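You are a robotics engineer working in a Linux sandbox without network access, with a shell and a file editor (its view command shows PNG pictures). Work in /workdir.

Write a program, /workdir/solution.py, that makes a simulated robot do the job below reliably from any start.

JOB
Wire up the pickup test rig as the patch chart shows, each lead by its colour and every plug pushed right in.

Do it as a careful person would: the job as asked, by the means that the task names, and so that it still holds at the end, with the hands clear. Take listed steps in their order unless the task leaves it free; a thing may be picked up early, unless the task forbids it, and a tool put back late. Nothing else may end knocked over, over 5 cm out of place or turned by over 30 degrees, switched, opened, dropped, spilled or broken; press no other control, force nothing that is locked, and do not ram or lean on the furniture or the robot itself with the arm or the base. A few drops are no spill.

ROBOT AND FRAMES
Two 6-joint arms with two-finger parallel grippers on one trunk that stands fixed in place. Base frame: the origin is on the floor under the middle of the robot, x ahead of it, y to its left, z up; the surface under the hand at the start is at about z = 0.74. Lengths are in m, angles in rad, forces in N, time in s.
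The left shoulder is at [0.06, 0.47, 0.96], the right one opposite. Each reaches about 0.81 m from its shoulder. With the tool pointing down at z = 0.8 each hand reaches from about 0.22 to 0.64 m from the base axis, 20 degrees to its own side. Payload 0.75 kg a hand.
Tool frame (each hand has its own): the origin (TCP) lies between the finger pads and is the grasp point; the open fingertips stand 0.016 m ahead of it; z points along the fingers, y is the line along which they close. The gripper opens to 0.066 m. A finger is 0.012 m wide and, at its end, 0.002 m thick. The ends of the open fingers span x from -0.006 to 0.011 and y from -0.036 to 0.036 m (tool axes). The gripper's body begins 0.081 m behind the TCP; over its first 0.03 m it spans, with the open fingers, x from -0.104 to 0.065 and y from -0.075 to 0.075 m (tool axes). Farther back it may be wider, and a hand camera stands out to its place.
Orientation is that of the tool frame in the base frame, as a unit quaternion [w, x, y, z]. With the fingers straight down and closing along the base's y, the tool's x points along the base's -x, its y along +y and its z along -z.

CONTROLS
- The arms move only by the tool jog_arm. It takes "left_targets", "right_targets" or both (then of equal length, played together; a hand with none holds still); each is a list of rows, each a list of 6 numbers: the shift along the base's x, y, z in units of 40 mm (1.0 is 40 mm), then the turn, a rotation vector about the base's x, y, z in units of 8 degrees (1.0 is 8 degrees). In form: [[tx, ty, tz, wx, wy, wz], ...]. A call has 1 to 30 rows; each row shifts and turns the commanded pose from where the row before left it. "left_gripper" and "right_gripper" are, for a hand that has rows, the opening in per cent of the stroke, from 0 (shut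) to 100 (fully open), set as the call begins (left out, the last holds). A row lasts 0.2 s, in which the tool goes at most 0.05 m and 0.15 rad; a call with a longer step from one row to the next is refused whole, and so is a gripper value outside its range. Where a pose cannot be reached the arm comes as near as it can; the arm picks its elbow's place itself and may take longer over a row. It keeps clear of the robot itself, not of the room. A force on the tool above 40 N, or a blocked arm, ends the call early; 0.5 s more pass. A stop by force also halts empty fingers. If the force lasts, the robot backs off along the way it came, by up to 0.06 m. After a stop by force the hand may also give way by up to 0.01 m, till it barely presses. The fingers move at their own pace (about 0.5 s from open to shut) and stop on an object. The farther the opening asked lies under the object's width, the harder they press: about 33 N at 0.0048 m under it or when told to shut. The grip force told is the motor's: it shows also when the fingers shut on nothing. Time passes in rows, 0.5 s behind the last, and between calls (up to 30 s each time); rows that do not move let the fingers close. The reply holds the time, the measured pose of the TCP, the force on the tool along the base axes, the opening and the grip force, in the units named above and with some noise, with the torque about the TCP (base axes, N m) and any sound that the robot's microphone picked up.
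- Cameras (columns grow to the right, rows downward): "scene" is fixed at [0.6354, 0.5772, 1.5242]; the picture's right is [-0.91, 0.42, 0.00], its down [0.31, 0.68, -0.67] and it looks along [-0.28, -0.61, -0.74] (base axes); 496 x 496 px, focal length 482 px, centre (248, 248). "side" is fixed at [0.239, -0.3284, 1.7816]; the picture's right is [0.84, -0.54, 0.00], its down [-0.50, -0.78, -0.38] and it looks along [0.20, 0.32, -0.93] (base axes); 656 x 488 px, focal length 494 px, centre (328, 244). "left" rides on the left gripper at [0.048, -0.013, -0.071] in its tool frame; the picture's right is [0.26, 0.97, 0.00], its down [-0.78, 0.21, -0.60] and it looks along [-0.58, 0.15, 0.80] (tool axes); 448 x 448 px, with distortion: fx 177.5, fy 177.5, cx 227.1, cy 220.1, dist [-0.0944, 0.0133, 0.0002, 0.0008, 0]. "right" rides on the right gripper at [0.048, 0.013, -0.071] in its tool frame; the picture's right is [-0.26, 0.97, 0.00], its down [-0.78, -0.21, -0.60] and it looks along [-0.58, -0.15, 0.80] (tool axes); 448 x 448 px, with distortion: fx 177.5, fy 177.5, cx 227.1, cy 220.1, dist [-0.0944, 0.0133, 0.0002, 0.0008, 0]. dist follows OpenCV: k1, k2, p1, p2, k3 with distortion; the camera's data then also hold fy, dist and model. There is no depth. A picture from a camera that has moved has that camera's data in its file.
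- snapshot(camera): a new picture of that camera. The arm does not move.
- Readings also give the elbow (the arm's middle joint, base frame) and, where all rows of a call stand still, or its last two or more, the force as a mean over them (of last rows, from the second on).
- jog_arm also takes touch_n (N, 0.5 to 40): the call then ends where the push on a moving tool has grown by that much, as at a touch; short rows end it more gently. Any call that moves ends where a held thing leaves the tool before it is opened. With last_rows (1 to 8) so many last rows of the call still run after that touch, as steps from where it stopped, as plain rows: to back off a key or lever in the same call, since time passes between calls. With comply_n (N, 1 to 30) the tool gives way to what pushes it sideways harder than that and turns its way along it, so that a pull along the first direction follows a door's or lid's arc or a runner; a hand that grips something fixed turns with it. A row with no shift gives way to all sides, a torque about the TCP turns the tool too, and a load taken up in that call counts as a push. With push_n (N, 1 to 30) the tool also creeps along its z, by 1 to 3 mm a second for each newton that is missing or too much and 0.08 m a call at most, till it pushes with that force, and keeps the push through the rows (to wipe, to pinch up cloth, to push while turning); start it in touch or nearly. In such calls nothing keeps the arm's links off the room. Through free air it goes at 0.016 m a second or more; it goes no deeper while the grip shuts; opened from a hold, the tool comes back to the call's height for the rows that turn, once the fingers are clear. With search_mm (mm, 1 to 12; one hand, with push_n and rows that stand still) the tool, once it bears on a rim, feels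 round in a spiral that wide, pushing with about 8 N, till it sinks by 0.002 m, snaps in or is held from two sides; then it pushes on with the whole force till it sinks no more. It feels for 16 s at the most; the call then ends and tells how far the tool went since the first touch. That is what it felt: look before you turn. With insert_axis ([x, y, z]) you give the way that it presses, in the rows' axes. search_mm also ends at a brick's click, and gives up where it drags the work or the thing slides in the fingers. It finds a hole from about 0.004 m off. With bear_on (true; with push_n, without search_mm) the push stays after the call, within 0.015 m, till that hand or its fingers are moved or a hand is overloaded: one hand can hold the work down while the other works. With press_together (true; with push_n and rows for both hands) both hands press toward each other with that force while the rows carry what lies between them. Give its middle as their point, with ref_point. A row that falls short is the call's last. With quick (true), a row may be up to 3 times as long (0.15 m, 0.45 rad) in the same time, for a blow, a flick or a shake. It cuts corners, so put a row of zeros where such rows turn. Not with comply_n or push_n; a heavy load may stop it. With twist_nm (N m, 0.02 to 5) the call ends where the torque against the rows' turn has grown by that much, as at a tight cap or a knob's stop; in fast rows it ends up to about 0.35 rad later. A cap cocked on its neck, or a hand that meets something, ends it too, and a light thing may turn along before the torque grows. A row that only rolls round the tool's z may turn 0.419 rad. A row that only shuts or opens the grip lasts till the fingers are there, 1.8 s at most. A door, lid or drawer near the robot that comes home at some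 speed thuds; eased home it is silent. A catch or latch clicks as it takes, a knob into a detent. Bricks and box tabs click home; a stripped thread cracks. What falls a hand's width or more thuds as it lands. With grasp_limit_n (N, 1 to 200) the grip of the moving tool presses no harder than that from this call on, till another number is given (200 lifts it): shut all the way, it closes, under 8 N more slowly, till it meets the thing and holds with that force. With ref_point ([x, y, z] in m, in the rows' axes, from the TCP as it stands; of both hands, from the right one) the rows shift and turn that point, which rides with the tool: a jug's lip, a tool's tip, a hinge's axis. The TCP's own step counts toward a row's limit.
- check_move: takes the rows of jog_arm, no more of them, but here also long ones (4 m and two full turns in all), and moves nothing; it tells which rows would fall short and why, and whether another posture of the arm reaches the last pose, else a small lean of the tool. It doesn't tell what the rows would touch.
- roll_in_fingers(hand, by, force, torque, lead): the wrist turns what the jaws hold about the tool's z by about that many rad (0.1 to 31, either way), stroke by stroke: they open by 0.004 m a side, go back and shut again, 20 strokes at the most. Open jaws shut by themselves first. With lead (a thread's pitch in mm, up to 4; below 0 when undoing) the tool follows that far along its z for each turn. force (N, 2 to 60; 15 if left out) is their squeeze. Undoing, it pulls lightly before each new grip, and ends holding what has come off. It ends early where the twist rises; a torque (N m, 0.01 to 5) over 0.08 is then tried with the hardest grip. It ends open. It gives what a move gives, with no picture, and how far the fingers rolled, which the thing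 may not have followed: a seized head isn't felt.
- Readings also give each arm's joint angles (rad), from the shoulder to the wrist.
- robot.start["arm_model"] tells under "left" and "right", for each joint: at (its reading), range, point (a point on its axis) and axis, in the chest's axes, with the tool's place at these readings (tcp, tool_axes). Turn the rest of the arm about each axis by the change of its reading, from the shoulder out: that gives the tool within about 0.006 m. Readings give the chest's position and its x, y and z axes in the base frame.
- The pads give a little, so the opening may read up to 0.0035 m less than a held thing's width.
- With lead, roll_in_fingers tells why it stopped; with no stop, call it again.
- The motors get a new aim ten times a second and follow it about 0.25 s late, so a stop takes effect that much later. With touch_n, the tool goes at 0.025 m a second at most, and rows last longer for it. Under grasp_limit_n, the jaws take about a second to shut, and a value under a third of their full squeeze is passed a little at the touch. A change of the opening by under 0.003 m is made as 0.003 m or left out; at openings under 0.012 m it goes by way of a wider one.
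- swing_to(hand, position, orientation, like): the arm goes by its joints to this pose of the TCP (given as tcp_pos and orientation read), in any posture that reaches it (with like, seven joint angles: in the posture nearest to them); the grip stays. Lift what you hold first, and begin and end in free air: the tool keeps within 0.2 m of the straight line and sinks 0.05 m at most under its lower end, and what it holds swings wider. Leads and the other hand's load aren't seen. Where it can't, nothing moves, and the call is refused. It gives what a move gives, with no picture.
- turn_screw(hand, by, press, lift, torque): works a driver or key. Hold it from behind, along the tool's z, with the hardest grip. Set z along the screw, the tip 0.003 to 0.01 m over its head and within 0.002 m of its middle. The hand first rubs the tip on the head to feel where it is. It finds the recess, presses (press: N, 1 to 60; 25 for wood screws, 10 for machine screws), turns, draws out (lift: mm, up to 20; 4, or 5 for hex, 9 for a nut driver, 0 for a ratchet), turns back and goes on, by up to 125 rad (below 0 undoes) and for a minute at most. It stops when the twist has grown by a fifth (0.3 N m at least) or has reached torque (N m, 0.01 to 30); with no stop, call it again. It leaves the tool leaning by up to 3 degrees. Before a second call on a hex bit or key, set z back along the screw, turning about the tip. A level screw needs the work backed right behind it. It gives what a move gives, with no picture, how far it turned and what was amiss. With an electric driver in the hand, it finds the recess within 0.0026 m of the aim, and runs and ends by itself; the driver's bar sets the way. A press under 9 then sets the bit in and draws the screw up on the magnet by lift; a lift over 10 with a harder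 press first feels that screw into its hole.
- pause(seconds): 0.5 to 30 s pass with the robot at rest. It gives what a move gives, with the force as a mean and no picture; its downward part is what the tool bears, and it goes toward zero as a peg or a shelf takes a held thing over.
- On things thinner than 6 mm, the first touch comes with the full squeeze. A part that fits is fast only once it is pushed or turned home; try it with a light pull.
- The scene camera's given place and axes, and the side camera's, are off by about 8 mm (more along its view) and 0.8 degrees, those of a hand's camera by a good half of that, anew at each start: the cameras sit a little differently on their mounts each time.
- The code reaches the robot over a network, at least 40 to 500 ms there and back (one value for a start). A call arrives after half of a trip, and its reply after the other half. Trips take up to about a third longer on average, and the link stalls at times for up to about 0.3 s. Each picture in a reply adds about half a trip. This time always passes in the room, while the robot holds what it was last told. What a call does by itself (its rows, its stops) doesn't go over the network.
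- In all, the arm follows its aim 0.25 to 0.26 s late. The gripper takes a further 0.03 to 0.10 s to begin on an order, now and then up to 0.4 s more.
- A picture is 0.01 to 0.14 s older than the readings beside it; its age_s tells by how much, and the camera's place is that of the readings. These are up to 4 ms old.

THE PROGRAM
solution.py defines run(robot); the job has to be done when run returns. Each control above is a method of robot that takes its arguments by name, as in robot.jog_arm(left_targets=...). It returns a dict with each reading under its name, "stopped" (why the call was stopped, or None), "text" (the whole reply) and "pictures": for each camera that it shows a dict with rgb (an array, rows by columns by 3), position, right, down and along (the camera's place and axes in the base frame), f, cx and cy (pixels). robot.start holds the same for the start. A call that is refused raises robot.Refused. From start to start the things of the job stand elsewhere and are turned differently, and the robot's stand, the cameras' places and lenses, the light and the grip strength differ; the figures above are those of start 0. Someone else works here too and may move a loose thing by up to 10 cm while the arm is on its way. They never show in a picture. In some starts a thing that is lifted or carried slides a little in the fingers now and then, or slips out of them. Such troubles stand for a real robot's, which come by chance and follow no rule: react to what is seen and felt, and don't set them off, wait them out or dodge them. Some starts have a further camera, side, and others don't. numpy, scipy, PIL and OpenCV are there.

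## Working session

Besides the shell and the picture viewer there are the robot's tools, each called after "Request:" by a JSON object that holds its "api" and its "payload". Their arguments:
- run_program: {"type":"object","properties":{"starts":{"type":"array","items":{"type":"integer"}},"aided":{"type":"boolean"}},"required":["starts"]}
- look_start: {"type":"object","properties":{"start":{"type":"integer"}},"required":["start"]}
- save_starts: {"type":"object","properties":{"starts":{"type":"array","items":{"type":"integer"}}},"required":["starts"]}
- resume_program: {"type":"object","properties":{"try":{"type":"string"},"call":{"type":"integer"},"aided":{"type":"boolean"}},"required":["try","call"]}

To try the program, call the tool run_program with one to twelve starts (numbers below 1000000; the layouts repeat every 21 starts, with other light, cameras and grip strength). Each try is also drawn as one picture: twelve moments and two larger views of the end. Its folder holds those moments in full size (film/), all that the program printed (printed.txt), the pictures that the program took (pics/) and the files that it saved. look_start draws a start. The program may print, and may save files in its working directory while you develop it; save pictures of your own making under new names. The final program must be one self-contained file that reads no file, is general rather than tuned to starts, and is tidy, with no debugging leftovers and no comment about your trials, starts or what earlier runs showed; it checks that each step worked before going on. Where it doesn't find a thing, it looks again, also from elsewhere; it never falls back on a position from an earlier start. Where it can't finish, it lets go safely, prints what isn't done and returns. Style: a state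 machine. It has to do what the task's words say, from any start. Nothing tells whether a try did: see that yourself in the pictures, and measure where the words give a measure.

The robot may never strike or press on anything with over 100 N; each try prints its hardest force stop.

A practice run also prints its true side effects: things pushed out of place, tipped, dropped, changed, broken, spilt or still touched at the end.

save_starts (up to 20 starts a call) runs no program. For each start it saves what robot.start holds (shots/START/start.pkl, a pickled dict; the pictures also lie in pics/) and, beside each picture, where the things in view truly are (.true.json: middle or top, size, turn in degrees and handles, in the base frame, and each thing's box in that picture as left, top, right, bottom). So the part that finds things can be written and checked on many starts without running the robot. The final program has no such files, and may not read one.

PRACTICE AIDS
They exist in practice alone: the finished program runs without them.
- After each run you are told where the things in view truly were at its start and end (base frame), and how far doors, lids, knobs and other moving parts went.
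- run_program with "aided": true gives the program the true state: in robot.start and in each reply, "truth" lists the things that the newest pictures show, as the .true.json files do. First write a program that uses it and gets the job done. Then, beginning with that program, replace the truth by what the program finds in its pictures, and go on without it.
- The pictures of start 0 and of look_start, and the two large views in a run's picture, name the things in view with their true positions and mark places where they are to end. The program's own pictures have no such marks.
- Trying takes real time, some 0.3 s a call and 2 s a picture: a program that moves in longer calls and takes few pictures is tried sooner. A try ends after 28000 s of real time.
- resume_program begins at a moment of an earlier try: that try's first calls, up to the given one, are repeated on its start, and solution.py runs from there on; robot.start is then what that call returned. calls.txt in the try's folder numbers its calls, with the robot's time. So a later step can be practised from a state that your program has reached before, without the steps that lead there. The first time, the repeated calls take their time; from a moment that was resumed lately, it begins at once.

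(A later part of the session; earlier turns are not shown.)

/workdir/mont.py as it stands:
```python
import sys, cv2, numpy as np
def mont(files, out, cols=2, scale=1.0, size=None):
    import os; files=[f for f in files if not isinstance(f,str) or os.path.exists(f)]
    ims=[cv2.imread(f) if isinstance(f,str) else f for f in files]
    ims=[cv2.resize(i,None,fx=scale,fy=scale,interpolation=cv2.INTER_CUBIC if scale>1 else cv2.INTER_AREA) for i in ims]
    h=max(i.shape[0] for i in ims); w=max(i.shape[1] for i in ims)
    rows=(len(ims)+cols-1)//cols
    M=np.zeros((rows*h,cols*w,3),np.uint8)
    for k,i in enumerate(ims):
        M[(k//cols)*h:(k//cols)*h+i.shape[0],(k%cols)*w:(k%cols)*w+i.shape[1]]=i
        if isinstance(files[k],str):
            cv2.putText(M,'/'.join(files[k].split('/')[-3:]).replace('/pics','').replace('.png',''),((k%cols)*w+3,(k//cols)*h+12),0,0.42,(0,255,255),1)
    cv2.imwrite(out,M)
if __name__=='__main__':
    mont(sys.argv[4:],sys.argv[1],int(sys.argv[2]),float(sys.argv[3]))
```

```bash
cd /workdir && awk '/== aim white MIDDLE/{f=1} f' runs/039_start60/log.txt | grep -v "checkpoint" | grep -n "MIDDLE\|push\|REGRIP\|standing\|SETBACK\|peck\|PINERR" | head -90 | cut -c1-210
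```

```text
1:[800] == aim white MIDDLE right t 1725.1 real 3329 cpu 85 20:13:32
5:[801] == feel white MIDDLE right t 1725.1 real 3331 cpu 86 20:13:33
6:[804] peck [0. 0. 0.] 2 miss [-0.6 -0.6 -0.2] at [ 1.6 -0.8  0.6] toppled 0.0
7:[805] push 4 0 0.2 0 at [ 1.5 -0.5 -0.2] rot [-0.  -0.1  0.4] [-3.  5.  7.] False 
8:[807] peck [-1.7 -0.   0. ] 3 miss [ 0.2  0.2 -0.4] at [ 0.2 -0.4  1.1] toppled 0.0
9:[808] push 4 0 0.2 0 at [-0.5 -0.   0. ] rot [-0.1 -0.   0.4] [-3.  4.  7.] False 
10:[811] peck [1.7 0.  0. ] 5 miss [-0.1 -0.2 -0.4] at [ 3.8 -0.4  2.8] toppled -0.3
11:[812] push 4 0 0.2 0 at [ 2.5 -0.6  0.2] rot [-0.1 -0.   0.6] [-4.  4.  6.] False 
12:[816] peck [-3.4  0.   0. ] 8 miss [-0.  -0.4 -0.3] at [-1.6 -0.   2. ] toppled -2.0
13:[817] push 4 0 0.2 0 at [-1.9 -0.1  1.6] rot [ 0.2 -0.3  0.3] [-3.  5.  7.] False 
14:[819] peck [ 3.4 -0.   0. ] 9 miss [ 0.9  0.6 -0.3] at [ 4.8 -1.1  3. ] toppled -2.0
15:[820] push 4 0 0.2 0 at [ 4.7 -1.   2.8] rot [-0.  -0.3  0.2] [0. 2. 8.] False 
16:[822] peck [0.6 1.5 0. ] 10 miss [0.7 0.1 0.3] at [-0.1  0.1 -0.2] toppled -2.0
17:[823] push 4 0 0.2 0 at [-0.3  0.1 -0.5] rot [-0.1 -0.3  0.3] [ 2. -3.  7.] False 
18:[826] peck [-0.6 -1.5  0. ] 12 miss [-0.4 -0.   0.3] at [ 1.  -2.4  2.7] toppled -2.0
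19:[827] push 4 0 0.2 0 at [ 0.9 -2.3  2.6] rot [-0.2 -0.4  0.5] [ 2. -1.  9.] False 
20:[829] peck [5.1 0.  0. ] 13 miss [ 0.7  0.5 -0. ] at [ 5.5 -1.   2.6] toppled -2.0
21:[830] push 4 0 0.2 0 at [ 5.3 -1.   2.5] rot [-0.2 -0.5  0.5] [ 4. -3.  8.] False 
22:[833] peck [-5.1 -0.   0. ] 15 miss [0.4 0.5 0.1] at [-3.3 -0.8  2.8] toppled -2.0
23:[834] push 4 0 0.2 0 at [-3.7 -0.6  2.7] rot [ 0.1 -0.5  0.2] [ 0. -1.  9.] False 
24:[836] peck [-1.4  1.5  0. ] 16 miss [ 0.3 -0.4  1. ] at [-0.1  1.4  2.4] toppled -2.0
25:[837] push 4 0 0.2 0 at [0.1 1.2 2.2] rot [ 0.1 -0.7  0.3] [ 5. -4.  8.] False 
26:[840] peck [ 1.4 -1.5  0. ] 18 miss [ 1.  -0.  -0.1] at [ 1.9 -1.   1.1] toppled -2.0
27:[841] push 4 0 0.2 0 at [ 1.4 -0.3 -1.7] rot [-0.  -0.2  0.5] [ 4. -5.  6.] False 
28:[842] push 5 1 0.4 0 at [ 0.2  0.5 -2.3] rot [-0.5 -0.   0.2] [-4.  5.  9.] False 
29:[843] push 7 1 1.0 1 at [-1.4  0.3 -5.1] rot [-0.6  0.4  0.6] [-5.  3. 10.] False 
30:[843] PINERR right [ 0.2 -0.4  0. ] drift -3.5 learnt [ 0.8  0.9 -0. ] pecks 11
31:[843] == push white MIDDLE right t 1796.9 real 3587 cpu 86 20:17:49
32:[844] push 9 1 1.7 0 at [-1.7  0.6 -6. ] rot [-0.3  0.1  0.2] [-4.  2. 11.] False 
33:[845] push 17 1 3.3 0 at [-2.   1.3 -6.4] rot [-1.2  0.5  0.9] [-4. -1. 19.] False 
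34:[846] push 19 3 3.8 2 at [-2.6  1.1 -7.2] rot [-0.5  0.2  0.7] [-6. -1. 20.] False 
35:[847] push 20 3 4.0 3 at [-3.8  1.1 -9.9] rot [-0.2  0.5  0.8] [-5. -3. 20.] False 
36:[848] push 22 3 4.4 4 at [ -8.   -0.2 -17. ] rot [-0.9  0.9  1.2] [-8. -3. 21.] False 
37:[849] == release white MIDDLE right t 1820.8 real 3694 cpu 86 20:19:36
38:[849] STUCK MIDDLE attempt 8
39:[851] == inspect white MIDDLE right t 1824.2 real 3708 cpu 86 20:19:51
40:[852] standing 0
41:[852] SETBACK white the plug is not in its socket 
42:[852] == recover white MIDDLE right t 1824.2 real 3710 cpu 86 20:19:52
43:[854] == choose white MIDDLE right t 1827.6 real 3718 cpu 86 20:20:01
44:[854] == find white MIDDLE right t 1827.6 real 3718 cpu 87 20:20:01
52:[869] SETBACK white did not find the plug 
53:[869] == recover white MIDDLE left t 1851.1 real 3743 cpu 89 20:20:26
54:[871] == choose white MIDDLE left t 1854.9 real 3745 cpu 89 20:20:28
55:[871] == find white MIDDLE left t 1854.9 real 3746 cpu 89 20:20:28
60:[879] SETBACK white stopped in row 4 (right hand): the force on the tool passed its limit at 40 N (the readings are from after the stop); the commanded pose is now the measured one 
61:[879] == recover white MIDDLE right t 1870.6 real 3766 cpu 90 20:20:48
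62:[882] == choose white MIDDLE right t 1874.9 real 3775 cpu 90 20:20:57
63:[882] == find white MIDDLE right t 1874.9 real 3775 cpu 90 20:20:57
64:[883] SETBACK white stopped in row 3 (right hand): the force on the tool passed its limit at 40 N (the readings are from after the stop); the commanded pose is now the measured one 
65:[883] == recover white MIDDLE right t 1876.0 real 3777 cpu 90 20:20:59
66:[886] == choose white MIDDLE right t 1880.3 real 3786 cpu 90 20:21:08
67:[886] == find white MIDDLE right t 1880.3 real 3786 cpu 90 20:21:08
75:[901] SETBACK white did not find the plug 
76:[901] == recover white MIDDLE left t 1898.3 real 3810 cpu 92 20:21:32
77:[903] == choose white MIDDLE left t 1902.2 real 3813 cpu 92 20:21:35
78:[903] == find white MIDDLE left t 1902.2 real 3813 cpu 92 20:21:35
86:[919] SETBACK white did not find the plug 
87:[919] == recover white MIDDLE left t 1927.3 real 3845 cpu 93 20:22:08
88:[921] == choose white MIDDLE left t 1931.0 real 3849 cpu 93 20:22:11
89:[921] == find white MIDDLE left t 1931.0 real 3849 cpu 94 20:22:11
97:[937] SETBACK white did not find the plug 
98:[937] == recover white MIDDLE left t 1956.5 real 3880 cpu 95 20:22:43
99:[939] == choose white MIDDLE left t 1960.2 real 3883 cpu 95 20:22:46
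100:[939] == find white MIDDLE left t 1960.2 real 3884 cpu 95 20:22:46
109:[955] SETBACK white did not find the plug 
110:[955] == recover white MIDDLE left t 1985.6 real 3912 cpu 97 20:23:15
111:[957] == choose white MIDDLE left t 1989.2 real 3915 cpu 97 20:23:17
112:[957] == finish white MIDDLE left t 1989.2 real 3915 cpu 97 20:23:17
```

```bash
cd /workdir && grep -v "checkpoint" runs/039_start63/log.txt | awk -F'[][]' '$2>=225 && $2<=392' | grep -v "== \(recover\|choose\|take_up\|plan\|pick\|feel\|release\|inspect\)" | cut -c1-190
```

```text
[225] push 24 3 4.0 4 at [ -1.8   0.  -15.7] rot [-0.5  0.4  0.9] [-6. -1. 21.] True 
[226] SNAP SWITCH 2 attempt 1
[229] standing 0.3
[229] SEATED SWITCH 2 attempt 1
[229] == find white SWITCH 2 right t 491.0 real 765 cpu 17 19:30:45
[231] guesses ['<[-109.7  119.4  -36. ] yaw -155 dip 0.0 s 0.88>']
[233] plugs ['<[-112.3  116.7  -19.2] yaw -163 dip 40.9 s 0.82>'] ['<[-111.7  116.4  -19.7] yaw -161 dip 42.4 s 0.82>']
[233] traced [0.  0.  0.4 0.6 0.7 0.8 0.9 0.7 0.  0.8] [array([-67., 134.,  14.]), array([-55., 143.,  18.])]
[233] places 46 [(4.2, [-172.0, 25.0], -86), (4.4, [-126.0, 96.0], -162), (4.4, [-175.0, 115.0], -79), (4.5, [-184.0, 113.0], -116), (4.6, [-125.0, 133.0], 175), (4.6, [-129.0, 57.0], -144)]
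[233] sequels [('MIDDLE', np.float64(0.3), 0)] MIDDLE point [ 0.   0.  12.7] side 0 skew 0.35
[233] plan 236 2.88 <[-111.7  116.4  -19.7] yaw -161 dip 42.4 s 0.82> right tilt 32 z [ 0.2214  0.0461 -0.9741] rest None
[233] == measure white MIDDLE right t 500.8 real 779 cpu 20 19:30:58
[235] measure <[-113.3  117.4  -20.2] yaw -164 dip 39.9 s 0.85> <[-114.   117.4  -19.3] yaw -163 dip 43.3 s 0.85> shift [ 1.1  1.2 -2. ] base [np.float64(0.85)]
[238] close passes 1 miss [-0.2  0.4 -0.5]
[239] width 0.0113 28.9
[240] inhand 0.59 [1.9 0.6 0. ] 0.0113
[241] SETBACK white stopped in row 1 (right hand): the held thing left the tool; the commanded pose is now the measured one 
[243] == find white MIDDLE right t 522.0 real 804 cpu 21 19:31:23
[245] guesses ['<[-106.3  118.5  -36. ] yaw -166 dip -0.0 s 0.88>']
[247] plugs ['<[-113.1  118.8  -20.9] yaw -161 dip 39.0 s 0.86>'] ['<[-113.7  118.1  -20. ] yaw -161 dip 38.6 s 0.86>']
[247] traced [0.  0.8 0.  1.  1.  0.8 0.  0.  0.  0. ] [array([-67., 138.,  12.])]
[247] places 46 [(4.4, [-172.0, 25.0], -86), (4.5, [-126.0, 96.0], -162), (4.6, [-184.0, 113.0], -116), (4.6, [-175.0, 115.0], -79), (4.7, [-129.0, 57.0], -144), (4.7, [-125.0, 133.0], 175)]
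[247] sequels [('MIDDLE', np.float64(0.5), 0)] MIDDLE point [ 0.   0.  12.7] side 0 skew 0.35
[247] plan 221 4.1 <[-113.7  118.1  -20. ] yaw -161 dip 38.6 s 0.86> right tilt 32 z [ 0.1538  0.0359 -0.9874] rest None
[247] == measure white MIDDLE right t 529.5 real 814 cpu 23 19:31:34
[249] measure <[-113.   119.1  -21. ] yaw -162 dip 39.0 s 0.86> <[-113.6  118.9  -20.2] yaw -162 dip 38.9 s 0.86> shift [-0.1  0.8  0.1] base [np.float64(0.86)]
[252] close passes 1 miss [-1.7 -0.7 -1.7]
[253] width 0.0119 28.8
[254] inhand 0.61 [2.  0.5 0. ] 0.0119
[255] == carry white MIDDLE right t 546.8 real 834 cpu 24 19:31:53
[255] way 0.63 yaw 7 [ 0.98  0.78  1.48 -1.6   0.55  2.  ]
[256] == aim white MIDDLE right t 552.1 real 847 cpu 24 19:32:06
[257] hole [0.5 0.8 0.3]
[257] cords {}
[257] inhand 0.0 [ 0.4  0.1 -0. ] 0.01
[260] peck [0. 0. 0.] 2 miss [ 0.9 -0.2  0. ] at [ 0.4 -0.5 -0.2] toppled 0.0
[261] push 4 0 0.2 0 at [ 0.2 -0.4 -0.4] rot [-0.  -0.2 -0.5] [-5. -5.  8.] False 
[264] peck [-1.7  0.   0. ] 4 miss [-0.1  0.3 -0.2] at [-0.9 -0.  -0.2] toppled 0.0
[265] push 4 0 0.2 0 at [-1.1  0.2 -0.3] rot [-0.1 -0.2 -0.2] [-1. -2.  8.] False 
[267] peck [ 1.7 -0.   0. ] 5 miss [ 0.1 -0.2 -0.4] at [ 2.1 -0.5 -0.5] toppled 0.0
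[268] push 4 0 0.2 0 at [ 2.3  0.1 -0.7] rot [-0.1 -0.3 -0.4] [1. 2. 7.] False 
[271] peck [-3.4 -0.   0. ] 7 miss [0.5 0.  0.2] at [-2.9 -0.4 -0.5] toppled 0.0
[272] push 4 0 0.2 0 at [-3.1 -0.3 -0.7] rot [ 0.  -0.4 -0.2] [0. 3. 6.] False 
[275] peck [3.4 0.  0. ] 9 miss [ 0.7 -0.1  0.5] at [ 4.  -0.3 -0.7] toppled 0.0
[276] push 4 0 0.2 0 at [ 3.9 -0.  -0.9] rot [ 0.  -0.4 -0.3] [1. 1. 6.] False 
[278] peck [0.6 1.5 0. ] 10 miss [ 0.  -0.5 -0.1] at [ 1.2  1.6 -1. ] toppled 0.0
[279] push 4 0 0.2 0 at [ 1.2  1.7 -1.1] rot [ 0.3 -0.4 -0.4] [3. 2. 6.] False 
[281] peck [-0.6 -1.5  0. ] 11 miss [0.9 0.4 0.1] at [-0.3 -2.5 -1.3] toppled 0.0
[282] push 4 0 0.2 0 at [-0.9 -2.4 -1.9] rot [-0.2 -0.5 -0.2] [2. 3. 7.] False 
[283] push 5 1 0.4 0 at [-3.7 -3.  -2.7] rot [ 0.3  0.2 -0.2] [5. 7. 1.] False 
[284] push 7 1 1.2 1 at [-3.8 -3.2 -3.5] rot [ 0.4  0.3 -0.2] [3. 7. 2.] False 
[285] push 8 1 1.6 1.5 at [-4.9 -3.7 -5.2] rot [ 0.4  0.7 -0.3] [2. 7. 3.] False 
[286] push 9 1 1.8 2 at [ -6.2  -6.6 -15.7] rot [-0.2  1.2 -0.5] [ 3.  7. -1.] False 
[286] PINERR right [-3.3 -4.5  0. ] drift -6.4 learnt [1.1 0.1 0.2] pecks 7
[286] == push white MIDDLE right t 610.0 real 976 cpu 25 19:34:15
[287] push 9 1 1.8 0 at [ -4.3  -8.9 -15.6] rot [ 0.3 -0.4 -0.7] [4. 8. 3.] False 
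[288] push 17 1 2.9 0 at [ -4.9 -10.7 -15.9] rot [ 0.9  0.3 -0.9] [6. 9. 9.] False 
[289] push 19 3 3.5 2 at [ -4.2 -13.6 -15.7] rot [ 0.7  0.1 -1.6] [ 4.  8. 12.] False 
[290] push 20 3 3.4 3 at [ -3.9 -15.3 -15.8] rot [ 1.   0.3 -2.3] [ 0.  6. 15.] False 
[291] push 22 3 3.6 4 at [ -3.5 -17.7 -15.9] rot [ 0.7  0.2 -2.5] [ 1.  5. 16.] False 
[292] push 24 3 3.7 4 at [ -3.8 -18.2 -15.9] rot [ 0.7  0.1 -2.8] [ 3.  5. 18.] False 
[293] STUCK MIDDLE attempt 2
[296] standing 0.5
[296] SETBACK white the plug is not in its socket 
[298] == find white MIDDLE right t 648.9 real 1075 cpu 25 19:35:55
[300] guesses ['<[23.3 66.6  6. ] yaw -26 dip -0.0 s 0.90>']
[302] plugs ['<[21.3 66.3 12.3] yaw -22 dip 19.7 s 0.88>'] ['<[21.1 66.2 11.9] yaw -24 dip 19.7 s 0.88>']
[302] sequels [('MIDDLE', np.float64(0.5), 0)] MIDDLE point [ 1.7  0.  11.5] side 0 skew 0
[302] plan 31 1.75 <[21.1 66.2 11.9] yaw -24 dip 19.7 s 0.88> right tilt 42 z [ 0.4198  0.0925 -0.9029] rest None
[302] == measure white MIDDLE right t 657.6 real 1086 cpu 26 19:36:05
[307] measure <[23.2 66.8 10.5] yaw -23 dip 20.0 s 0.91> <[22.9 66.6 10.1] yaw -24 dip 19.3 s 0.91> shift [ 2.  -0.7  1.5] base [np.float64(0.39)]
[311] close passes 2 miss [0.3 0.1 0.4]
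[312] width 0.0111 28.8
[313] inhand 0.52 [ 1.1 -1.4  0. ] 0.0111
[314] == carry white MIDDLE right t 685.0 real 1119 cpu 27 19:36:39
[314] way 0.66 yaw -7 [ 1.    0.86  1.19 -0.99  0.81  1.57]
[316] == aim white MIDDLE right t 692.8 real 1140 cpu 27 19:36:59
[317] hole [1.  0.8 0.5]
[317] cords {}
[317] inhand 0.0 [ 0.4  0.1 -0. ] 0.0108
[320] peck [0. 0. 0.] 2 miss [ 0.   0.4 -0.1] at [1.6 0.5 0.4] toppled 0.0
[321] push 4 0 0.2 0 at [1.4 0.2 0.2] rot [ 0.2 -0.3 -0.5] [-1. -1.  6.] False 
[323] peck [-1.7  0.   0. ] 3 miss [-0.9 -0.4 -0.6] at [-0.6  0.7  0.4] toppled 0.0
[324] push 4 0 0.2 0 at [-0.6  0.9  0.4] rot [-0.1 -0.3 -0.4] [-2. -5.  8.] False 
[327] peck [ 1.7 -0.   0. ] 5 miss [-0.5 -0.7  0.5] at [ 3.3 -0.3 -2. ] toppled 0.0
[328] push 4 0 0.2 0 at [ 3.1 -0.4 -3. ] rot [ 0.  -0.2 -0.5] [-0.  0.  5.] False 
[329] push 5 1 0.3 0 at [ 3.1 -0.8 -6.4] rot [ 0.3  0.2 -0.7] [ 9. 16. -2.] False 
[329] PINERR right [ 3.2 -0.5  0. ] drift -0.3 learnt [1.6 0.5 0.1] pecks 3
[329] == push white MIDDLE right t 716.5 real 1195 cpu 27 19:37:54
[330] push 9 1 0.6 0 at [ 3.1 -1.  -7.4] rot [ 1.   0.4 -0.8] [11. 18.  1.] False 
[331] push 17 1 1.1 0 at [ 2.2 -1.1 -8.1] rot [ 1.5  1.  -1.4] [13. 18.  8.] False 
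[332] push 19 3 2.0 2 at [ 1.1 -0.8 -9.4] rot [ 0.6  0.8 -1.1] [10. 20.  9.] False 
[333] push 20 3 3.6 3 at [  1.8  -1.1 -10.2] rot [ 0.4  0.4 -1.5] [ 7. 22. 10.] False 
[334] push 22 3 4.0 4 at [  1.1  -0.9 -11.2] rot [ 0.6  0.4 -1.3] [ 6. 22. 12.] False 
[335] push 24 3 4.7 4 at [  1.7  -1.1 -12.2] rot [ 0.9  0.3 -1.3] [ 6. 22. 14.] False 
[336] STUCK MIDDLE attempt 3
[339] standing 0
[339] SETBACK white the plug is not in its socket 
[341] == find white MIDDLE right t 755.6 real 1288 cpu 28 19:39:28
[343] guesses []
[345] guesses []
[347] guesses ['<[24.5 50.6  6. ] yaw 125 dip 0.0 s 0.77>']
[349] plugs [] []
[351] guesses []
[353] guesses []
[356] guesses ['<[32.7 28.1  6. ] yaw 101 dip 0.0 s 0.86>']
[359] plugs [] []
[361] guesses []
[361] SETBACK white did not find the plug 
[363] == find white MIDDLE left t 796.8 real 1341 cpu 30 19:40:20
[365] guesses ['<[32.4 44.3  6. ] yaw 102 dip -0.0 s 0.79>']
[367] plugs [] []
[369] guesses ['<[44.4 20.9  6. ] yaw 133 dip -0.0 s 0.80>']
[371] == regrip white MIDDLE left t 813.8 real 1361 cpu 32 19:40:40
[374] standing 0.3
[377] REGRIP right 0 0.0111
[377] == push white MIDDLE right t 830.2 real 1380 cpu 33 19:41:00
[378] push 9 1 0.5 0 at [  0.1  -0.1 -13.3] rot [ 0.6  0.  -0.8] [ 9. 11.  3.] False 
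[379] push 17 1 1.0 0 at [ -0.2  -0.4 -13.7] rot [ 1.1  0.4 -0.7] [12. 15.  7.] False 
[380] push 19 3 1.4 2 at [ -1.2  -0.2 -14.2] rot [ 0.7  0.5 -0.7] [12. 14. 10.] False 
[381] push 20 3 2.5 3 at [ -1.4  -0.3 -14.8] rot [ 0.4  0.4 -1.1] [ 9. 15. 10.] False 
[382] push 22 3 3.5 4 at [ -1.6  -0.3 -15.5] rot [ 0.5  0.1 -0.9] [ 8. 17. 11.] False 
[383] push 24 3 4.5 4 at [ -1.6  -0.3 -16.3] rot [ 0.6  0.3 -1.3] [ 8. 19. 12.] False 
[384] STUCK MIDDLE attempt 1
[387] standing 0.0
[387] SETBACK white the plug is not in its socket 
[389] == find blue MIDDLE right t 869.3 real 1482 cpu 33 19:42:42
[392] guesses ['<[-66.1 278.9 -36. ] yaw -110 dip 0.0 s 0.96>', '<[-28.4 265.5 -36. ] yaw -109 dip 0.0 s 0.95>']
[392] sequels [('SWITCH 3', np.float64(0.4), np.float64(0.0)), ('BRIDGE', np.float64(0.0), np.float64(1.0))] SWITCH 3 point [ 0.   0.  13.3] side 1.0 skew 0
[392] plan 16 1.69 <[-28.4 265.5 -36. ] yaw -109 dip 0.0 s 0.95> left tilt 42 z [-0.0995 -0.6617 -0.7431] rest None
[392] == measure blue SWITCH 3 left t 876.9 real 1493 cpu 34 19:42:52
```

```bash
cd /workdir && grep -n "def gap" -A32 src/*.py | cut -d- -f3- | cut -c1-160; grep -n "def mask\|def colour_mask\|def white\|def likeness\|class View\|    def " src/e_*.py | head -60; ls src; ls runs/039_start60/views | wc -l; ls runs/039_start60/views | grep standing
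```

```text
src/e_leads.py:126:    def gap(self, colour, hole):
        """How high over its socket the lower edge of a standing plug's barrel shows."""
        toward = self.camera.place - hole
        bearing = np.arctan2(toward[1], toward[0])
        rim = [hole + PLUG_RADIUS * heading(bearing + turn) for turn in np.linspace(-0.9, 0.9, 11)]
        heights = np.arange(-0.002, 0.013, 0.00025)
        pixels = self.camera.project(rim + heights[:, None, None] * UP)
        profile = np.median(map_coordinates(self.signal(colour), pixels.T[::-1], order=1), axis=0)
        rises = np.array([profile[k + 8:k + 18].min() - profile[k] for k in range(len(heights) - 18)])
        first = np.argmax(rises > 0.5 * rises.max())
        return max(heights[first + rises[first:first + 7].argmax()], 0)

    def blobs(self, colour):
        """Where this colour is as thick as a barrel, as points at the height of a lying plug; thickest first."""
        room, mask = self.room, (self.colour_map(colour) > 0.45) & ~self.region("chart", "stand")
        mask = cv2.morphologyEx(mask.astype(np.uint8), cv2.MORPH_CLOSE, np.ones((3, 3), np.uint8))
        radius = cv2.GaussianBlur(cv2.distanceTransform(mask, cv2.DIST_L2, 5), (0, 0), 1)
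        thickest = radius == cv2.dilate(radius, np.ones((7, 7), np.uint8))
        peaks = np.argwhere(thickest & (radius > 1.5) & (self.on_table | self.panel))
        found = []
        for i, j in peaks:
            point = self.camera.on_level([j, i], room.table + PLUG_RADIUS + self.rise[i, j])
            depth = (point - self.camera.place) @ self.camera.axes[:, 2]
            found.append((radius[i, j] * depth / self.camera.focal[0], point))
        points = []
        for thickness, point in sorted(found, key=lambda blob: -blob[0]):
            if 0.0032 < thickness < 0.02 and all(norm(point - other) > 0.015 for other in points):
                points.append(point)
        return points

    def cord_pieces(self, colour, plugs):
        """Straight pieces of a cord that lies on the table round its plugs."""
        x, y, _ = plugs[0].middle
30:class View:
33:    def __init__(self, camera, room):
61:    def region(self, *names):
65:    def decoys(self, colour):
72:    def lightness(self):
77:        def above(ground, contrast):
87:    def colour_map(self, colour):
99:    def evidence(self, colour):
107:    def clutter(self, points):
112:    def cord_beside(self, colour, hole, yaw):
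120:    def signal(self, colour):
126:    def gap(self, colour, hole):
138:    def blobs(self, colour):
156:    def cord_pieces(self, colour, plugs):
175:    def likeness(self, colour, middles, directions, step):
199:    def edges(self, colour, plug):
227:    def __init__(self, middle, direction, score=0.0, across=None):
232:    def rolled(self, angle):
235:    def in_frame(self, origin, axes):
238:    def out_of_frame(self, origin, axes):
242:    def yaw(self):
246:    def dip(self):
249:    def at(self, along):
252:    def refined(self, views, colour, spread, rounds=6):
268:    def sharpened(self, views, colour):
272:        def changed(x):
276:        def residuals(x):
a_base.py
b_panel.py
c_arm.py
d_room.py
dev.py
e_leads.py
f_chart.py
g_plans.py
h_job.py
350
0082_red_standing.pkl
0082_red_standing.png
0109_red_standing.pkl
0109_red_standing.png
0153_white_standing.pkl
0153_white_standing.png
0155_white_standing.pkl
0155_white_standing.png
0288_white_standing.pkl
0288_white_standing.png
0290_white_standing.pkl
0290_white_standing.png
0304_white_standing.pkl
0304_white_standing.png
0398_blue_standing.pkl
0398_blue_standing.png
0401_blue_standing.pkl
0401_blue_standing.png
0412_blue_standing.pkl
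0412_blue_standing.png
0445_blue_standing.pkl
0445_blue_standing.png
0447_blue_standing.pkl
0447_blue_standing.png
0461_blue_standing.pkl
0461_blue_standing.png
0463_blue_standing.pkl
0463_blue_standing.png
0472_blue_standing.pkl
0472_blue_standing.png
0517_green_standing.pkl
0517_green_standing.png
0520_green_standing.pkl
0520_green_standing.png
0530_green_standing.pkl
0530_green_standing.png
0563_green_standing.pkl
0563_green_standing.png
0565_green_standing.pkl
0565_green_standing.png
0574_green_standing.pkl
0574_green_standing.png
0611_purple_standing.pkl
0611_purple_standing.png
0613_purple_standing.pkl
0613_purple_standing.png
0623_purple_standing.pkl
0623_purple_standing.png
0665_purple_standing.pkl
0665_purple_standing.png
0716_yellow_standing.pkl
0716_yellow_standing.png
0748_yellow_standing.pkl
0748_yellow_standing.png
0750_yellow_standing.pkl
0750_yellow_standing.png
0760_yellow_standing.pkl
0760_yellow_standing.png
0852_white_standing.pkl
0852_white_standing.png
```

```bash
cd /workdir && sed -n 28,137p src/e_leads.py | cut -c1-150; sed -n 175,300p src/e_leads.py | cut -c1-150
```

```text
class View:
    """A hand's picture, balanced on the grey table, with a map of each lead's colour."""

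    def __init__(self, camera, room):
        self.camera, self.maps = camera, {}
        self.height = camera.place[2] - room.table
        rays = camera.all_rays()
        ground = camera.on_level_rays(rays, room.table)
        x, y, _ = room.to_panel(camera.on_level_rays(rays, room.origin[2])).astype(np.float32).transpose(2, 0, 1)
        self.printed = cv2.remap(PRINT_MARGIN, 239.5 - 1000 * y, 149.5 - 1000 * x, cv2.INTER_NEAREST) > 0
        self.fingers = outline_mask(camera, camera.fingers[0], 1) | outline_mask(camera, camera.fingers[1], 1)
        shut = norm(camera.fingers[0][0] - camera.fingers[1][0]) < 0.016
        self.shaded = outline_mask(camera, np.vstack(camera.fingers), 1) & shut
        self.room, self.plugged = room, dict(room.plugged)
        self.boxes = {name: box_mask(camera.place, rays, middle, axes, half + 0.003 * (name != "rig"))
                      for name, (middle, axes, half) in room.hard.boxes.items() if name != "table"}
        self.hidden = self.region("pickups", "chart", "foot", "stand", "trimmer")
        self.panel = self.region("rig")
        self.rise = RIG_HEIGHT * self.panel * np.where((abs(x) < RIG_HALF[0]) & (abs(y) < RIG_HALF[1]), 1, 0.25)
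        inner = (abs(x) < RIG_HALF[0] - 0.003) & (abs(y) < RIG_HALF[1] - 0.012)
        self.inner_panel = self.panel & inner & ~self.hidden & ~self.fingers
        self.on_table = (rays[..., 2] < -0.2) & (abs(ground[..., :2] - (0.55, -0.05)) < (0.33, 0.6)).all(-1)
        rgb = cv2.GaussianBlur(camera.rgb.astype(np.float32), (0, 0), 0.7)
        grey = self.on_table & ~(self.hidden | self.panel | self.fingers)
        grey = rgb[grey if grey.sum() > 500 else ~self.fingers]
        self.grey = float(np.median(grey))
        self.rgb = rgb / np.median((grey + 1) / (grey + 1).mean(1, keepdims=True), 0)
        share = self.rgb / (self.rgb.sum(-1, keepdims=True) + 0.15 * self.grey)
        chroma = share @ np.array([1, -0.5 + 0.866j, -0.5 - 0.866j])
        self.hue, self.saturation = np.angle(chroma), abs(chroma)

    def region(self, *names):
        """The pixels of the room's boxes whose names begin so."""
        return np.any([mask for name, mask in self.boxes.items() if name.startswith(names)] + [self.fingers & False], 0)

    def decoys(self, colour):
        """The pixels where something other than a loose plug has this colour."""
        plugged = self.region(*(name for name in self.plugged if self.plugged[name] == colour))
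        if colour == "white":
            return plugged | self.hidden | self.printed | self.shaded
        return plugged | self.region(*{"blue": ["trimmer"], "yellow": ["pickups"]}.get(colour, ()))

    def lightness(self):
        """The logarithm of how much lighter each pixel is than the table round it; on the dark rig, half of that."""
        light = np.log((self.rgb.mean(-1) + 1) / (self.grey + 1)).astype(np.float32)
        size = int(np.clip(0.022 * self.camera.focal[0] / self.height, 15, 45))

        def above(ground, contrast):
            for _ in range(3):
                sums = cv2.blur(cv2.blur(np.dstack([light * ground, ground]), (size, size)), (size, size))
                excess = (light - sums[..., 0] / (sums[..., 1] + 0.02)) / contrast
                ground = ground & (excess < 0.13)
            return excess

        table = (light > np.where(self.fingers, -0.35, -0.6)) & (self.saturation < 0.05) & ~self.panel & ~self.hidden
        return np.where(self.inner_panel, above(self.inner_panel & ~self.printed, 2), above(table, 1))

    def colour_map(self, colour):
        """From 0 to 1, how much each pixel looks like this lead."""
        if colour not in self.maps:
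            if colour == "white":
                score = (self.lightness() - 0.06) / 0.28 * np.clip((0.09 - self.saturation) / 0.04, 0, 1)
            else:
                hue, saturation = HUES[colour]
                off = np.degrees(abs(wrap(self.hue - rad(hue))))
                score = (self.saturation / saturation - 0.15) / 0.7 * np.clip((17 - off) / 7, 0, 1)
            self.maps[colour] = (np.clip(score, 0, 1) * ~self.decoys(colour)).astype(np.float32)
        return self.maps[colour]

    def evidence(self, colour):
        """The colour's map, and as a second channel the weight of each pixel: none where something else covers it."""
        if (colour, "weighted") not in self.maps:
            others = sum(self.colour_map(other) for other in HUES if other != colour)
            weight = np.clip(1 - 2 * others, 0, 1) * ~self.decoys(colour)
            self.maps[colour, "weighted"] = np.dstack([self.colour_map(colour), weight]).astype(np.float32)
        return self.maps[colour, "weighted"]

    def clutter(self, points):
        """How much of the leads' colours there is at these points, from 0 to 1."""
        maps = [self.colour_map(colour) for colour in (*HUES, "white")]
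        return float(sum(self.camera.sample(points[None], image) for image in maps).mean())

    def cord_beside(self, colour, hole, yaw):
        """How far to the left of a socket a cord lies on the panel, for a hand that faces yaw."""
        offsets = np.arange(-0.03, 0.0301, 0.001)
        heights = np.array([0.001, 0.003, 0.005])
        points = hole + offsets[:, None] * heading(yaw + np.pi / 2) + heights[:, None, None] * UP
        profile = np.convolve(self.camera.sample(points, self.colour_map(colour)).mean(0), np.ones(3) / 3, "same")
        return min(offsets[profile > np.median(profile) + 0.45], key=abs, default=np.inf)

    def signal(self, colour):
        """A picture in which a plug of this colour is bright."""
        if colour == "white":
            return self.rgb.mean(-1)
        return self.rgb @ np.cos(rad(HUES[colour][0] - np.array([0, 120, 240])))

    def gap(self, colour, hole):
        """How high over its socket the lower edge of a standing plug's barrel shows."""
        toward = self.camera.place - hole
        bearing = np.arctan2(toward[1], toward[0])
        rim = [hole + PLUG_RADIUS * heading(bearing + turn) for turn in np.linspace(-0.9, 0.9, 11)]
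        heights = np.arange(-0.002, 0.013, 0.00025)
        pixels = self.camera.project(rim + heights[:, None, None] * UP)
        profile = np.median(map_coordinates(self.signal(colour), pixels.T[::-1], order=1), axis=0)
        rises = np.array([profile[k + 8:k + 18].min() - profile[k] for k in range(len(heights) - 18)])
        first = np.argmax(rises > 0.5 * rises.max())
        return max(heights[first + rises[first:first + 7].argmax()], 0)

    def likeness(self, colour, middles, directions, step):
        """For each of many poses of a plug, how well its outline correlates with the colour's map."""
        sight = middles - self.camera.place
        blur = (0.7 * norm(sight, axis=1) / self.camera.focal[0] + 0.2 * step)[:, None, None]
        sight = unit(sight)
        side = unit(np.cross(sight, directions))
        cosine = (sight * directions).sum(1)[:, None, None]
        sine = np.sqrt(np.maximum(1 - cosine ** 2, 1e-4))
        u = np.arange(-0.011, 0.01101, step)[None, :, None]
        ends = -0.0225 * sine - 0.004 * abs(cosine), 0.02 * sine + 0.01 * abs(cosine)
        v = np.linspace(*ends, int(0.046 / step), axis=2)[..., 0]
        outside = np.min([np.maximum(abs(u) - r, abs(v - (a + b) / 2 * sine) - (b - a) / 2 * sine
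                                     - abs(cosine) * np.sqrt(np.maximum(r * r - u * u, 0)))
                          for a, b, r in PLUG_PARTS + (PIN,) * (colour == "white")], 0)
        model = np.clip(0.5 - outside / (3 * blur), 0, 1).reshape(len(middles), -1)
        depth = np.clip(v / sine, PLUG_TAIL, 0.012) * cosine
        points = middles[:, None, None] + sum(length[..., None] * way[:, None, None] for length, way in
                                              ((u, side), (v, np.cross(side, sight)), (depth, sight)))
        seen, weight = self.camera.sample(points.reshape(len(middles), -1, 3), self.evidence(colour)).transpose(2, 0, 1)
        total = weight.sum(1, keepdims=True) + 1e-6
        seen, model = (a - (a * weight).sum(1, keepdims=True) / total for a in (seen, model))
        spread = ((seen * seen + 0.01) * weight).sum(1) * (model * model * weight).sum(1)
        return (seen * model * weight).sum(1) / np.sqrt(spread + 1e-9) * np.minimum(weight.mean(1) / 0.4, 1)

    def edges(self, colour, plug):
        """Rays to the two straight edges of a plug's barrel, and on which side of it each one is."""
        camera, sight = self.camera, plug.middle - self.camera.place
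        side, pixel = unit(np.cross(plug.direction, sight)), norm(sight) / camera.focal[0]
        signs, along = (a.ravel() for a in np.meshgrid((-1, 1), np.linspace(-0.0095, 0.0095, 14)))
        signal, steps = self.signal(colour), np.linspace(-3, 3, 25) * pixel
        radii = np.full(len(signs), PLUG_RADIUS)
        for _ in range(3):
            points = plug.at(along[:, None, None]) + (signs[:, None] * (radii[:, None] + steps))[..., None] * side
            profile = map_coordinates(signal, camera.project(points).T[::-1], order=1).T
            fall = np.maximum(-np.gradient(profile, axis=1), 0)
            weights = fall ** 3 * np.exp(-(steps / (2.5 * pixel)) ** 2) + 1e-9
            radii = radii + (weights * steps).sum(1) / weights.sum(1)
        strength = fall.max(1)
        good = (strength > 0.35 * np.median(strength)) & (abs(radii - PLUG_RADIUS) < 0.0008 + pixel)
        return unit(plug.at(along[:, None]) + (signs * radii)[:, None] * side - camera.place)[good], signs[good]


class Plug:
    """The middle of a plug's barrel, the way that its pin points, and how well the pictures bear that out.

    Its axes point toward the pin, across it as the fingers are to close (level, unless given) and away from the hand.
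    least_width is the fingers' opening on it, behind how far it is behind its lead's plug, and rolls from how many
    sides it may be taken (None for all).
    """

    least_width, behind, rolls = 0.008, 0.0, None

    def __init__(self, middle, direction, score=0.0, across=None):
        self.middle, self.direction, self.score = middle, direction, score
        away = unit(np.cross(direction, np.cross(direction, UP) + 1e-9 if across is None else across))
        self.axes = np.c_[direction, np.cross(away, direction), away]

    def rolled(self, angle):
        return type(self)(self.middle, self.direction, self.score, self.axes @ (0, np.cos(angle), np.sin(angle)))

    def in_frame(self, origin, axes):
        return type(self)((self.middle - origin) @ axes, self.direction @ axes, self.score, self.axes[:, 1] @ axes)

    def out_of_frame(self, origin, axes):
        return self.in_frame(-origin @ axes, axes.T)

    @property
    def yaw(self):
        return np.arctan2(self.direction[1], self.direction[0])

    @property
    def dip(self):
        return -np.arcsin(self.direction[2])

    def at(self, along):
        return self.middle + along * self.direction

    def refined(self, views, colour, spread, rounds=6):
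        """The best-fitting pose nearby; spread holds the shifts along the plug's axes, its swing and its dip."""
        random, axes = np.random.default_rng(0), self.axes
        mean, root = np.zeros(5), np.diag(spread)
        for _ in range(rounds):
            trials = mean + random.standard_normal((80, 5)) @ root
            trials[0] = mean
            middles = self.middle + trials[:, :3] @ axes.T
            directions = unit(self.direction + trials[:, 3:] @ axes[:, 1:].T)
            scores = np.mean([view.likeness(colour, middles, directions, 0.0012) for view in views], 0)
            best = trials[np.argsort(-scores)[:12]]
            root = np.linalg.qr(np.r_[(best - best.mean(0)) / 3, 0.35 * root], "r")
            mean = best.mean(0)
        direction = unit(self.direction + axes[:, 1:] @ mean[3:])
        return Plug(self.middle + axes @ mean[:3], direction, scores.max(), axes[:, 1])

    def sharpened(self, views, colour):
        """The same plug with its axis fitted to the edges of its barrel."""
        edges = [(view.camera.place, *view.edges(colour, self)) for view in views]

        def changed(x):
            across = self.axes[:, 1:]
            return Plug(self.middle + across @ x[:2], unit(self.direction + across @ x[2:4]), self.score, across[:, 0])

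        def residuals(x):
            plug = changed(x)
            return np.concatenate([unit(np.cross(plug.direction, rays)) @ (eye - plug.middle) - signs * radius
                                   for (eye, rays, signs), radius in zip(edges, PLUG_RADIUS + x[4:])])

        zero = np.zeros(4 + len(views))
        spread = [0.001, 0.001, 0.08, 0.08] + [0.0005] * len(views)
        return changed(robust_fit(residuals, zero, zero, spread, (5e-4, 3e-4, 2e-4, 2e-4))[0])


class CordPiece(Plug):
    """A piece of cord by which to take a lead, posed like a plug that lay there."""

    least_width, rolls = 0.0008, 1


class TracedPiece(CordPiece):
    """A piece of cord some way behind its plug, which may stand in the air."""

    behind, rolls = 0.06, None


def traced_pieces(views, colour, plug, room):
    """Follows the cord from a plug's tail through the views, and returns pieces of it."""
    random, step = np.random.default_rng(0), 0.008
```

```bash
cd /workdir && python3 - <<'E'
import glob,cv2,numpy as np
from mont import mont
sel=[(60,852),(63,296),(63,339),(63,374),(63,387),(61,209),(68,154),(60,155),(57,121),(66,308),(60,530),(60,574),(60,760),(63,229)]
ims=[]
for s,n in sel:
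    fs=glob.glob(f'runs/039_start{s}/views/{n:04d}_*standing.png')
    if not fs: print('no',s,n);continue
    im=cv2.imread(fs[0])[90:220,165:295]
    im=cv2.resize(im,None,fx=2.4,fy=2.4,interpolation=cv2.INTER_CUBIC)
    cv2.putText(im,f'{s}/{n}',(3,14),0,0.5,(0,255,255),1)
    ims.append(im)
mont(ims,'/tmp/m.png',5,1)
E
```

```text
no 61 209
no 68 154
```

View /tmp/m.png

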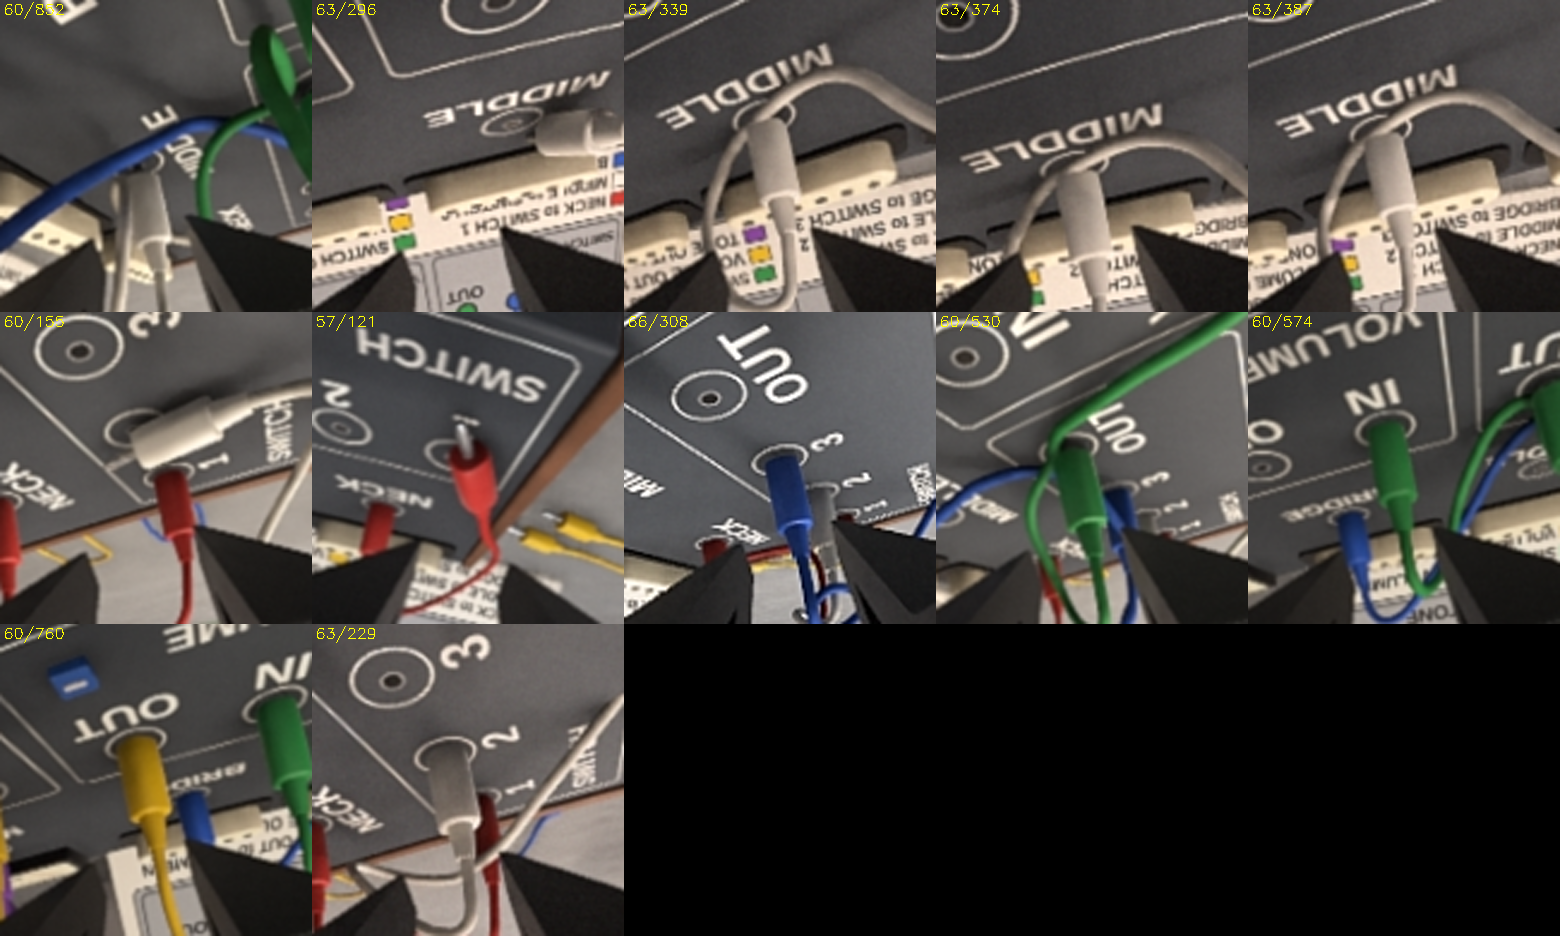

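```bash
cd /workdir && grep -h "cords {'" runs/039_start*/log.txt | wc -l; for s in $(seq 57 68); do python3 - $s <<'E'
import sys,re
s=sys.argv[1]
L=open(f'runs/039_start{s}/log.txt').read().split('\n')
o=[]
for i,l in enumerate(L):
    m=re.match(r'\[(\d+)\] cords (\{.+\})',l)
    if m:
        d=eval(m.group(2)); d={k:v for k,v in d.items() if abs(v)<=10}
        if d:
            st=[x for x in L[:i] if '== aim' in x][-1].split()
            nxt=next(x for x in L[i:] if re.search('REFLY|SEATED|SETBACK',x))
            o.append(f"{m.group(1)} {' '.join(st[3:6])} {d} -> {nxt[:40]}")
print(s,o)
E
done; ls runs/039_start63/views | grep aim | tr '\n' ' '; ls runs/039_start60/views | grep aim | tr '\n' ' '; grep -n "PLUG_\|PIN_\|CORD_\|HOME_GAP\|GRIP_ALONG =\|HOVER =\|PECKS =\|PROBES =\|PUSHES =" src/a_base.py src/g_plans.py src/h_job.py src/e_leads.py src/d_room.py| grep " = " | grep -v "    " | cut -c1-200; grep -n "^SOCKETS" -A5 src/*.py | cut -c1-200
```

```text
30
57 []
58 []
59 ["271 blue SWITCH 3 {'blue': 4} -> [271] REFLY"]
60 ["591 purple METER right {'purple': -4} -> [591] REFLY"]
61 ["386 green SWITCH OUT {'green': 0} -> [386] REFLY"]
62 ["223 blue SWITCH 3 {'blue': 1} -> [223] REFLY"]
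63 ["465 green VOLUME IN {'green': -3} -> [465] REFLY", "566 purple METER right {'purple': 10} -> [584] SEATED METER attempt 2", "731 yellow TONE IN {'yellow': 6} -> [745] SEATED TONE IN attempt 1"]
64 []
65 []
66 ["63 red NECK left {'red': 8} -> [97] SEATED NECK attempt 1", "410 green SWITCH OUT {'blue': -4} -> [480] SEATED VOLUME IN attempt 1"]
67 ["483 yellow TONE IN {'yellow': -1} -> [483] REFLY"]
68 []
0064_red_aim.pkl 0064_red_aim.png 0090_red_aim.pkl 0090_red_aim.png 0159_red_aim.pkl 0159_red_aim.png 0190_white_aim.pkl 0190_white_aim.png 0257_white_aim.pkl 0257_white_aim.png 0317_white_aim.pkl 0317_white_aim.png 0407_blue_aim.pkl 0407_blue_aim.png 0434_blue_aim.pkl 0434_blue_aim.png 0465_green_aim.pkl 0465_green_aim.png 0470_green_aim.pkl 0470_green_aim.png 0498_green_aim.pkl 0498_green_aim.png 0566_purple_aim.pkl 0566_purple_aim.png 0600_purple_aim.pkl 0600_purple_aim.png 0693_yellow_aim.pkl 0693_yellow_aim.png 0731_yellow_aim.pkl 0731_yellow_aim.png 0063_red_aim.pkl 0063_red_aim.png 0098_red_aim.pkl 0098_red_aim.png 0127_white_aim.pkl 0127_white_aim.png 0182_white_aim.pkl 0182_white_aim.png 0247_white_aim.pkl 0247_white_aim.png 0376_blue_aim.pkl 0376_blue_aim.png 0428_blue_aim.pkl 0428_blue_aim.png 0489_green_aim.pkl 0489_green_aim.png 0547_green_aim.pkl 0547_green_aim.png 0591_purple_aim.pkl 0591_purple_aim.png 0596_purple_aim.pkl 0596_purple_aim.png 0638_purple_aim.pkl 0638_purple_aim.png 0702_yellow_aim.pkl 0702_yellow_aim.png 0731_yellow_aim.pkl 0731_yellow_aim.png 0801_white_aim.pkl 0801_white_aim.png src/g_plans.py:3:GRIP_ALONG = -0.0015
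src/g_plans.py:8:CORD_REACH = 0.205
src/g_plans.py:9:HOVER = 0.02
src/g_plans.py:199:PECKS = np.array([(0, 0), (-1.7, 0), (1.7, 0), (-3.4, 0), (3.4, 0), (0.6, 1.5), (-0.6, -1.5), (5.1, 0), (-5.1, 0),
src/g_plans.py:202:PROBES = ((5, 1, 0, 0.0009), (7, 1, 1, 0.0018), (8, 1, 1.5, 0.0025), (9, 1, 2, 0.003), (12, 2, 3, 0.0033))
src/g_plans.py:203:PUSHES = ((9, 1, 0), (17, 1, 0), (19, 3, 2), (20, 3, 3), (22, 3, 4), (24, 3, 4))
src/h_job.py:14:HOME_GAP = 0.0012
src/e_leads.py:4:PIN_TIP, PLUG_TAIL, PLUG_RADIUS, PIN_LENGTH = 0.026, -0.022, 0.006, 0.014
src/e_leads.py:5:CORD_RADIUS = 0.002
src/e_leads.py:6:PLUG_PARTS = ((-0.012, 0.012, PLUG_RADIUS), (-0.017, -0.012, 0.0036), (-0.023, -0.017, 0.003))
src/e_leads.py:7:PIN = (0.012, PIN_TIP - 0.002, 0.0016)
src/b_panel.py:4:SOCKETS = {
src/b_panel.py-5-    "SWITCH 1": (-0.034, 0.164), "SWITCH 2": (-0.034, 0.126), "SWITCH 3": (-0.034, 0.088),
src/b_panel.py-6-    "SWITCH OUT": (-0.034, 0.044), "VOLUME IN": (-0.034, -0.008), "VOLUME OUT": (-0.034, -0.052),
src/b_panel.py-7-    "TONE IN": (-0.034, -0.108), "TONE OUT": (-0.034, -0.152),
src/b_panel.py-8-    "NECK": (0.028, 0.140), "MIDDLE": (0.028, 0.050), "BRIDGE": (0.028, -0.040), "METER": (0.028, -0.140),
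src/b_panel.py-9-}
```

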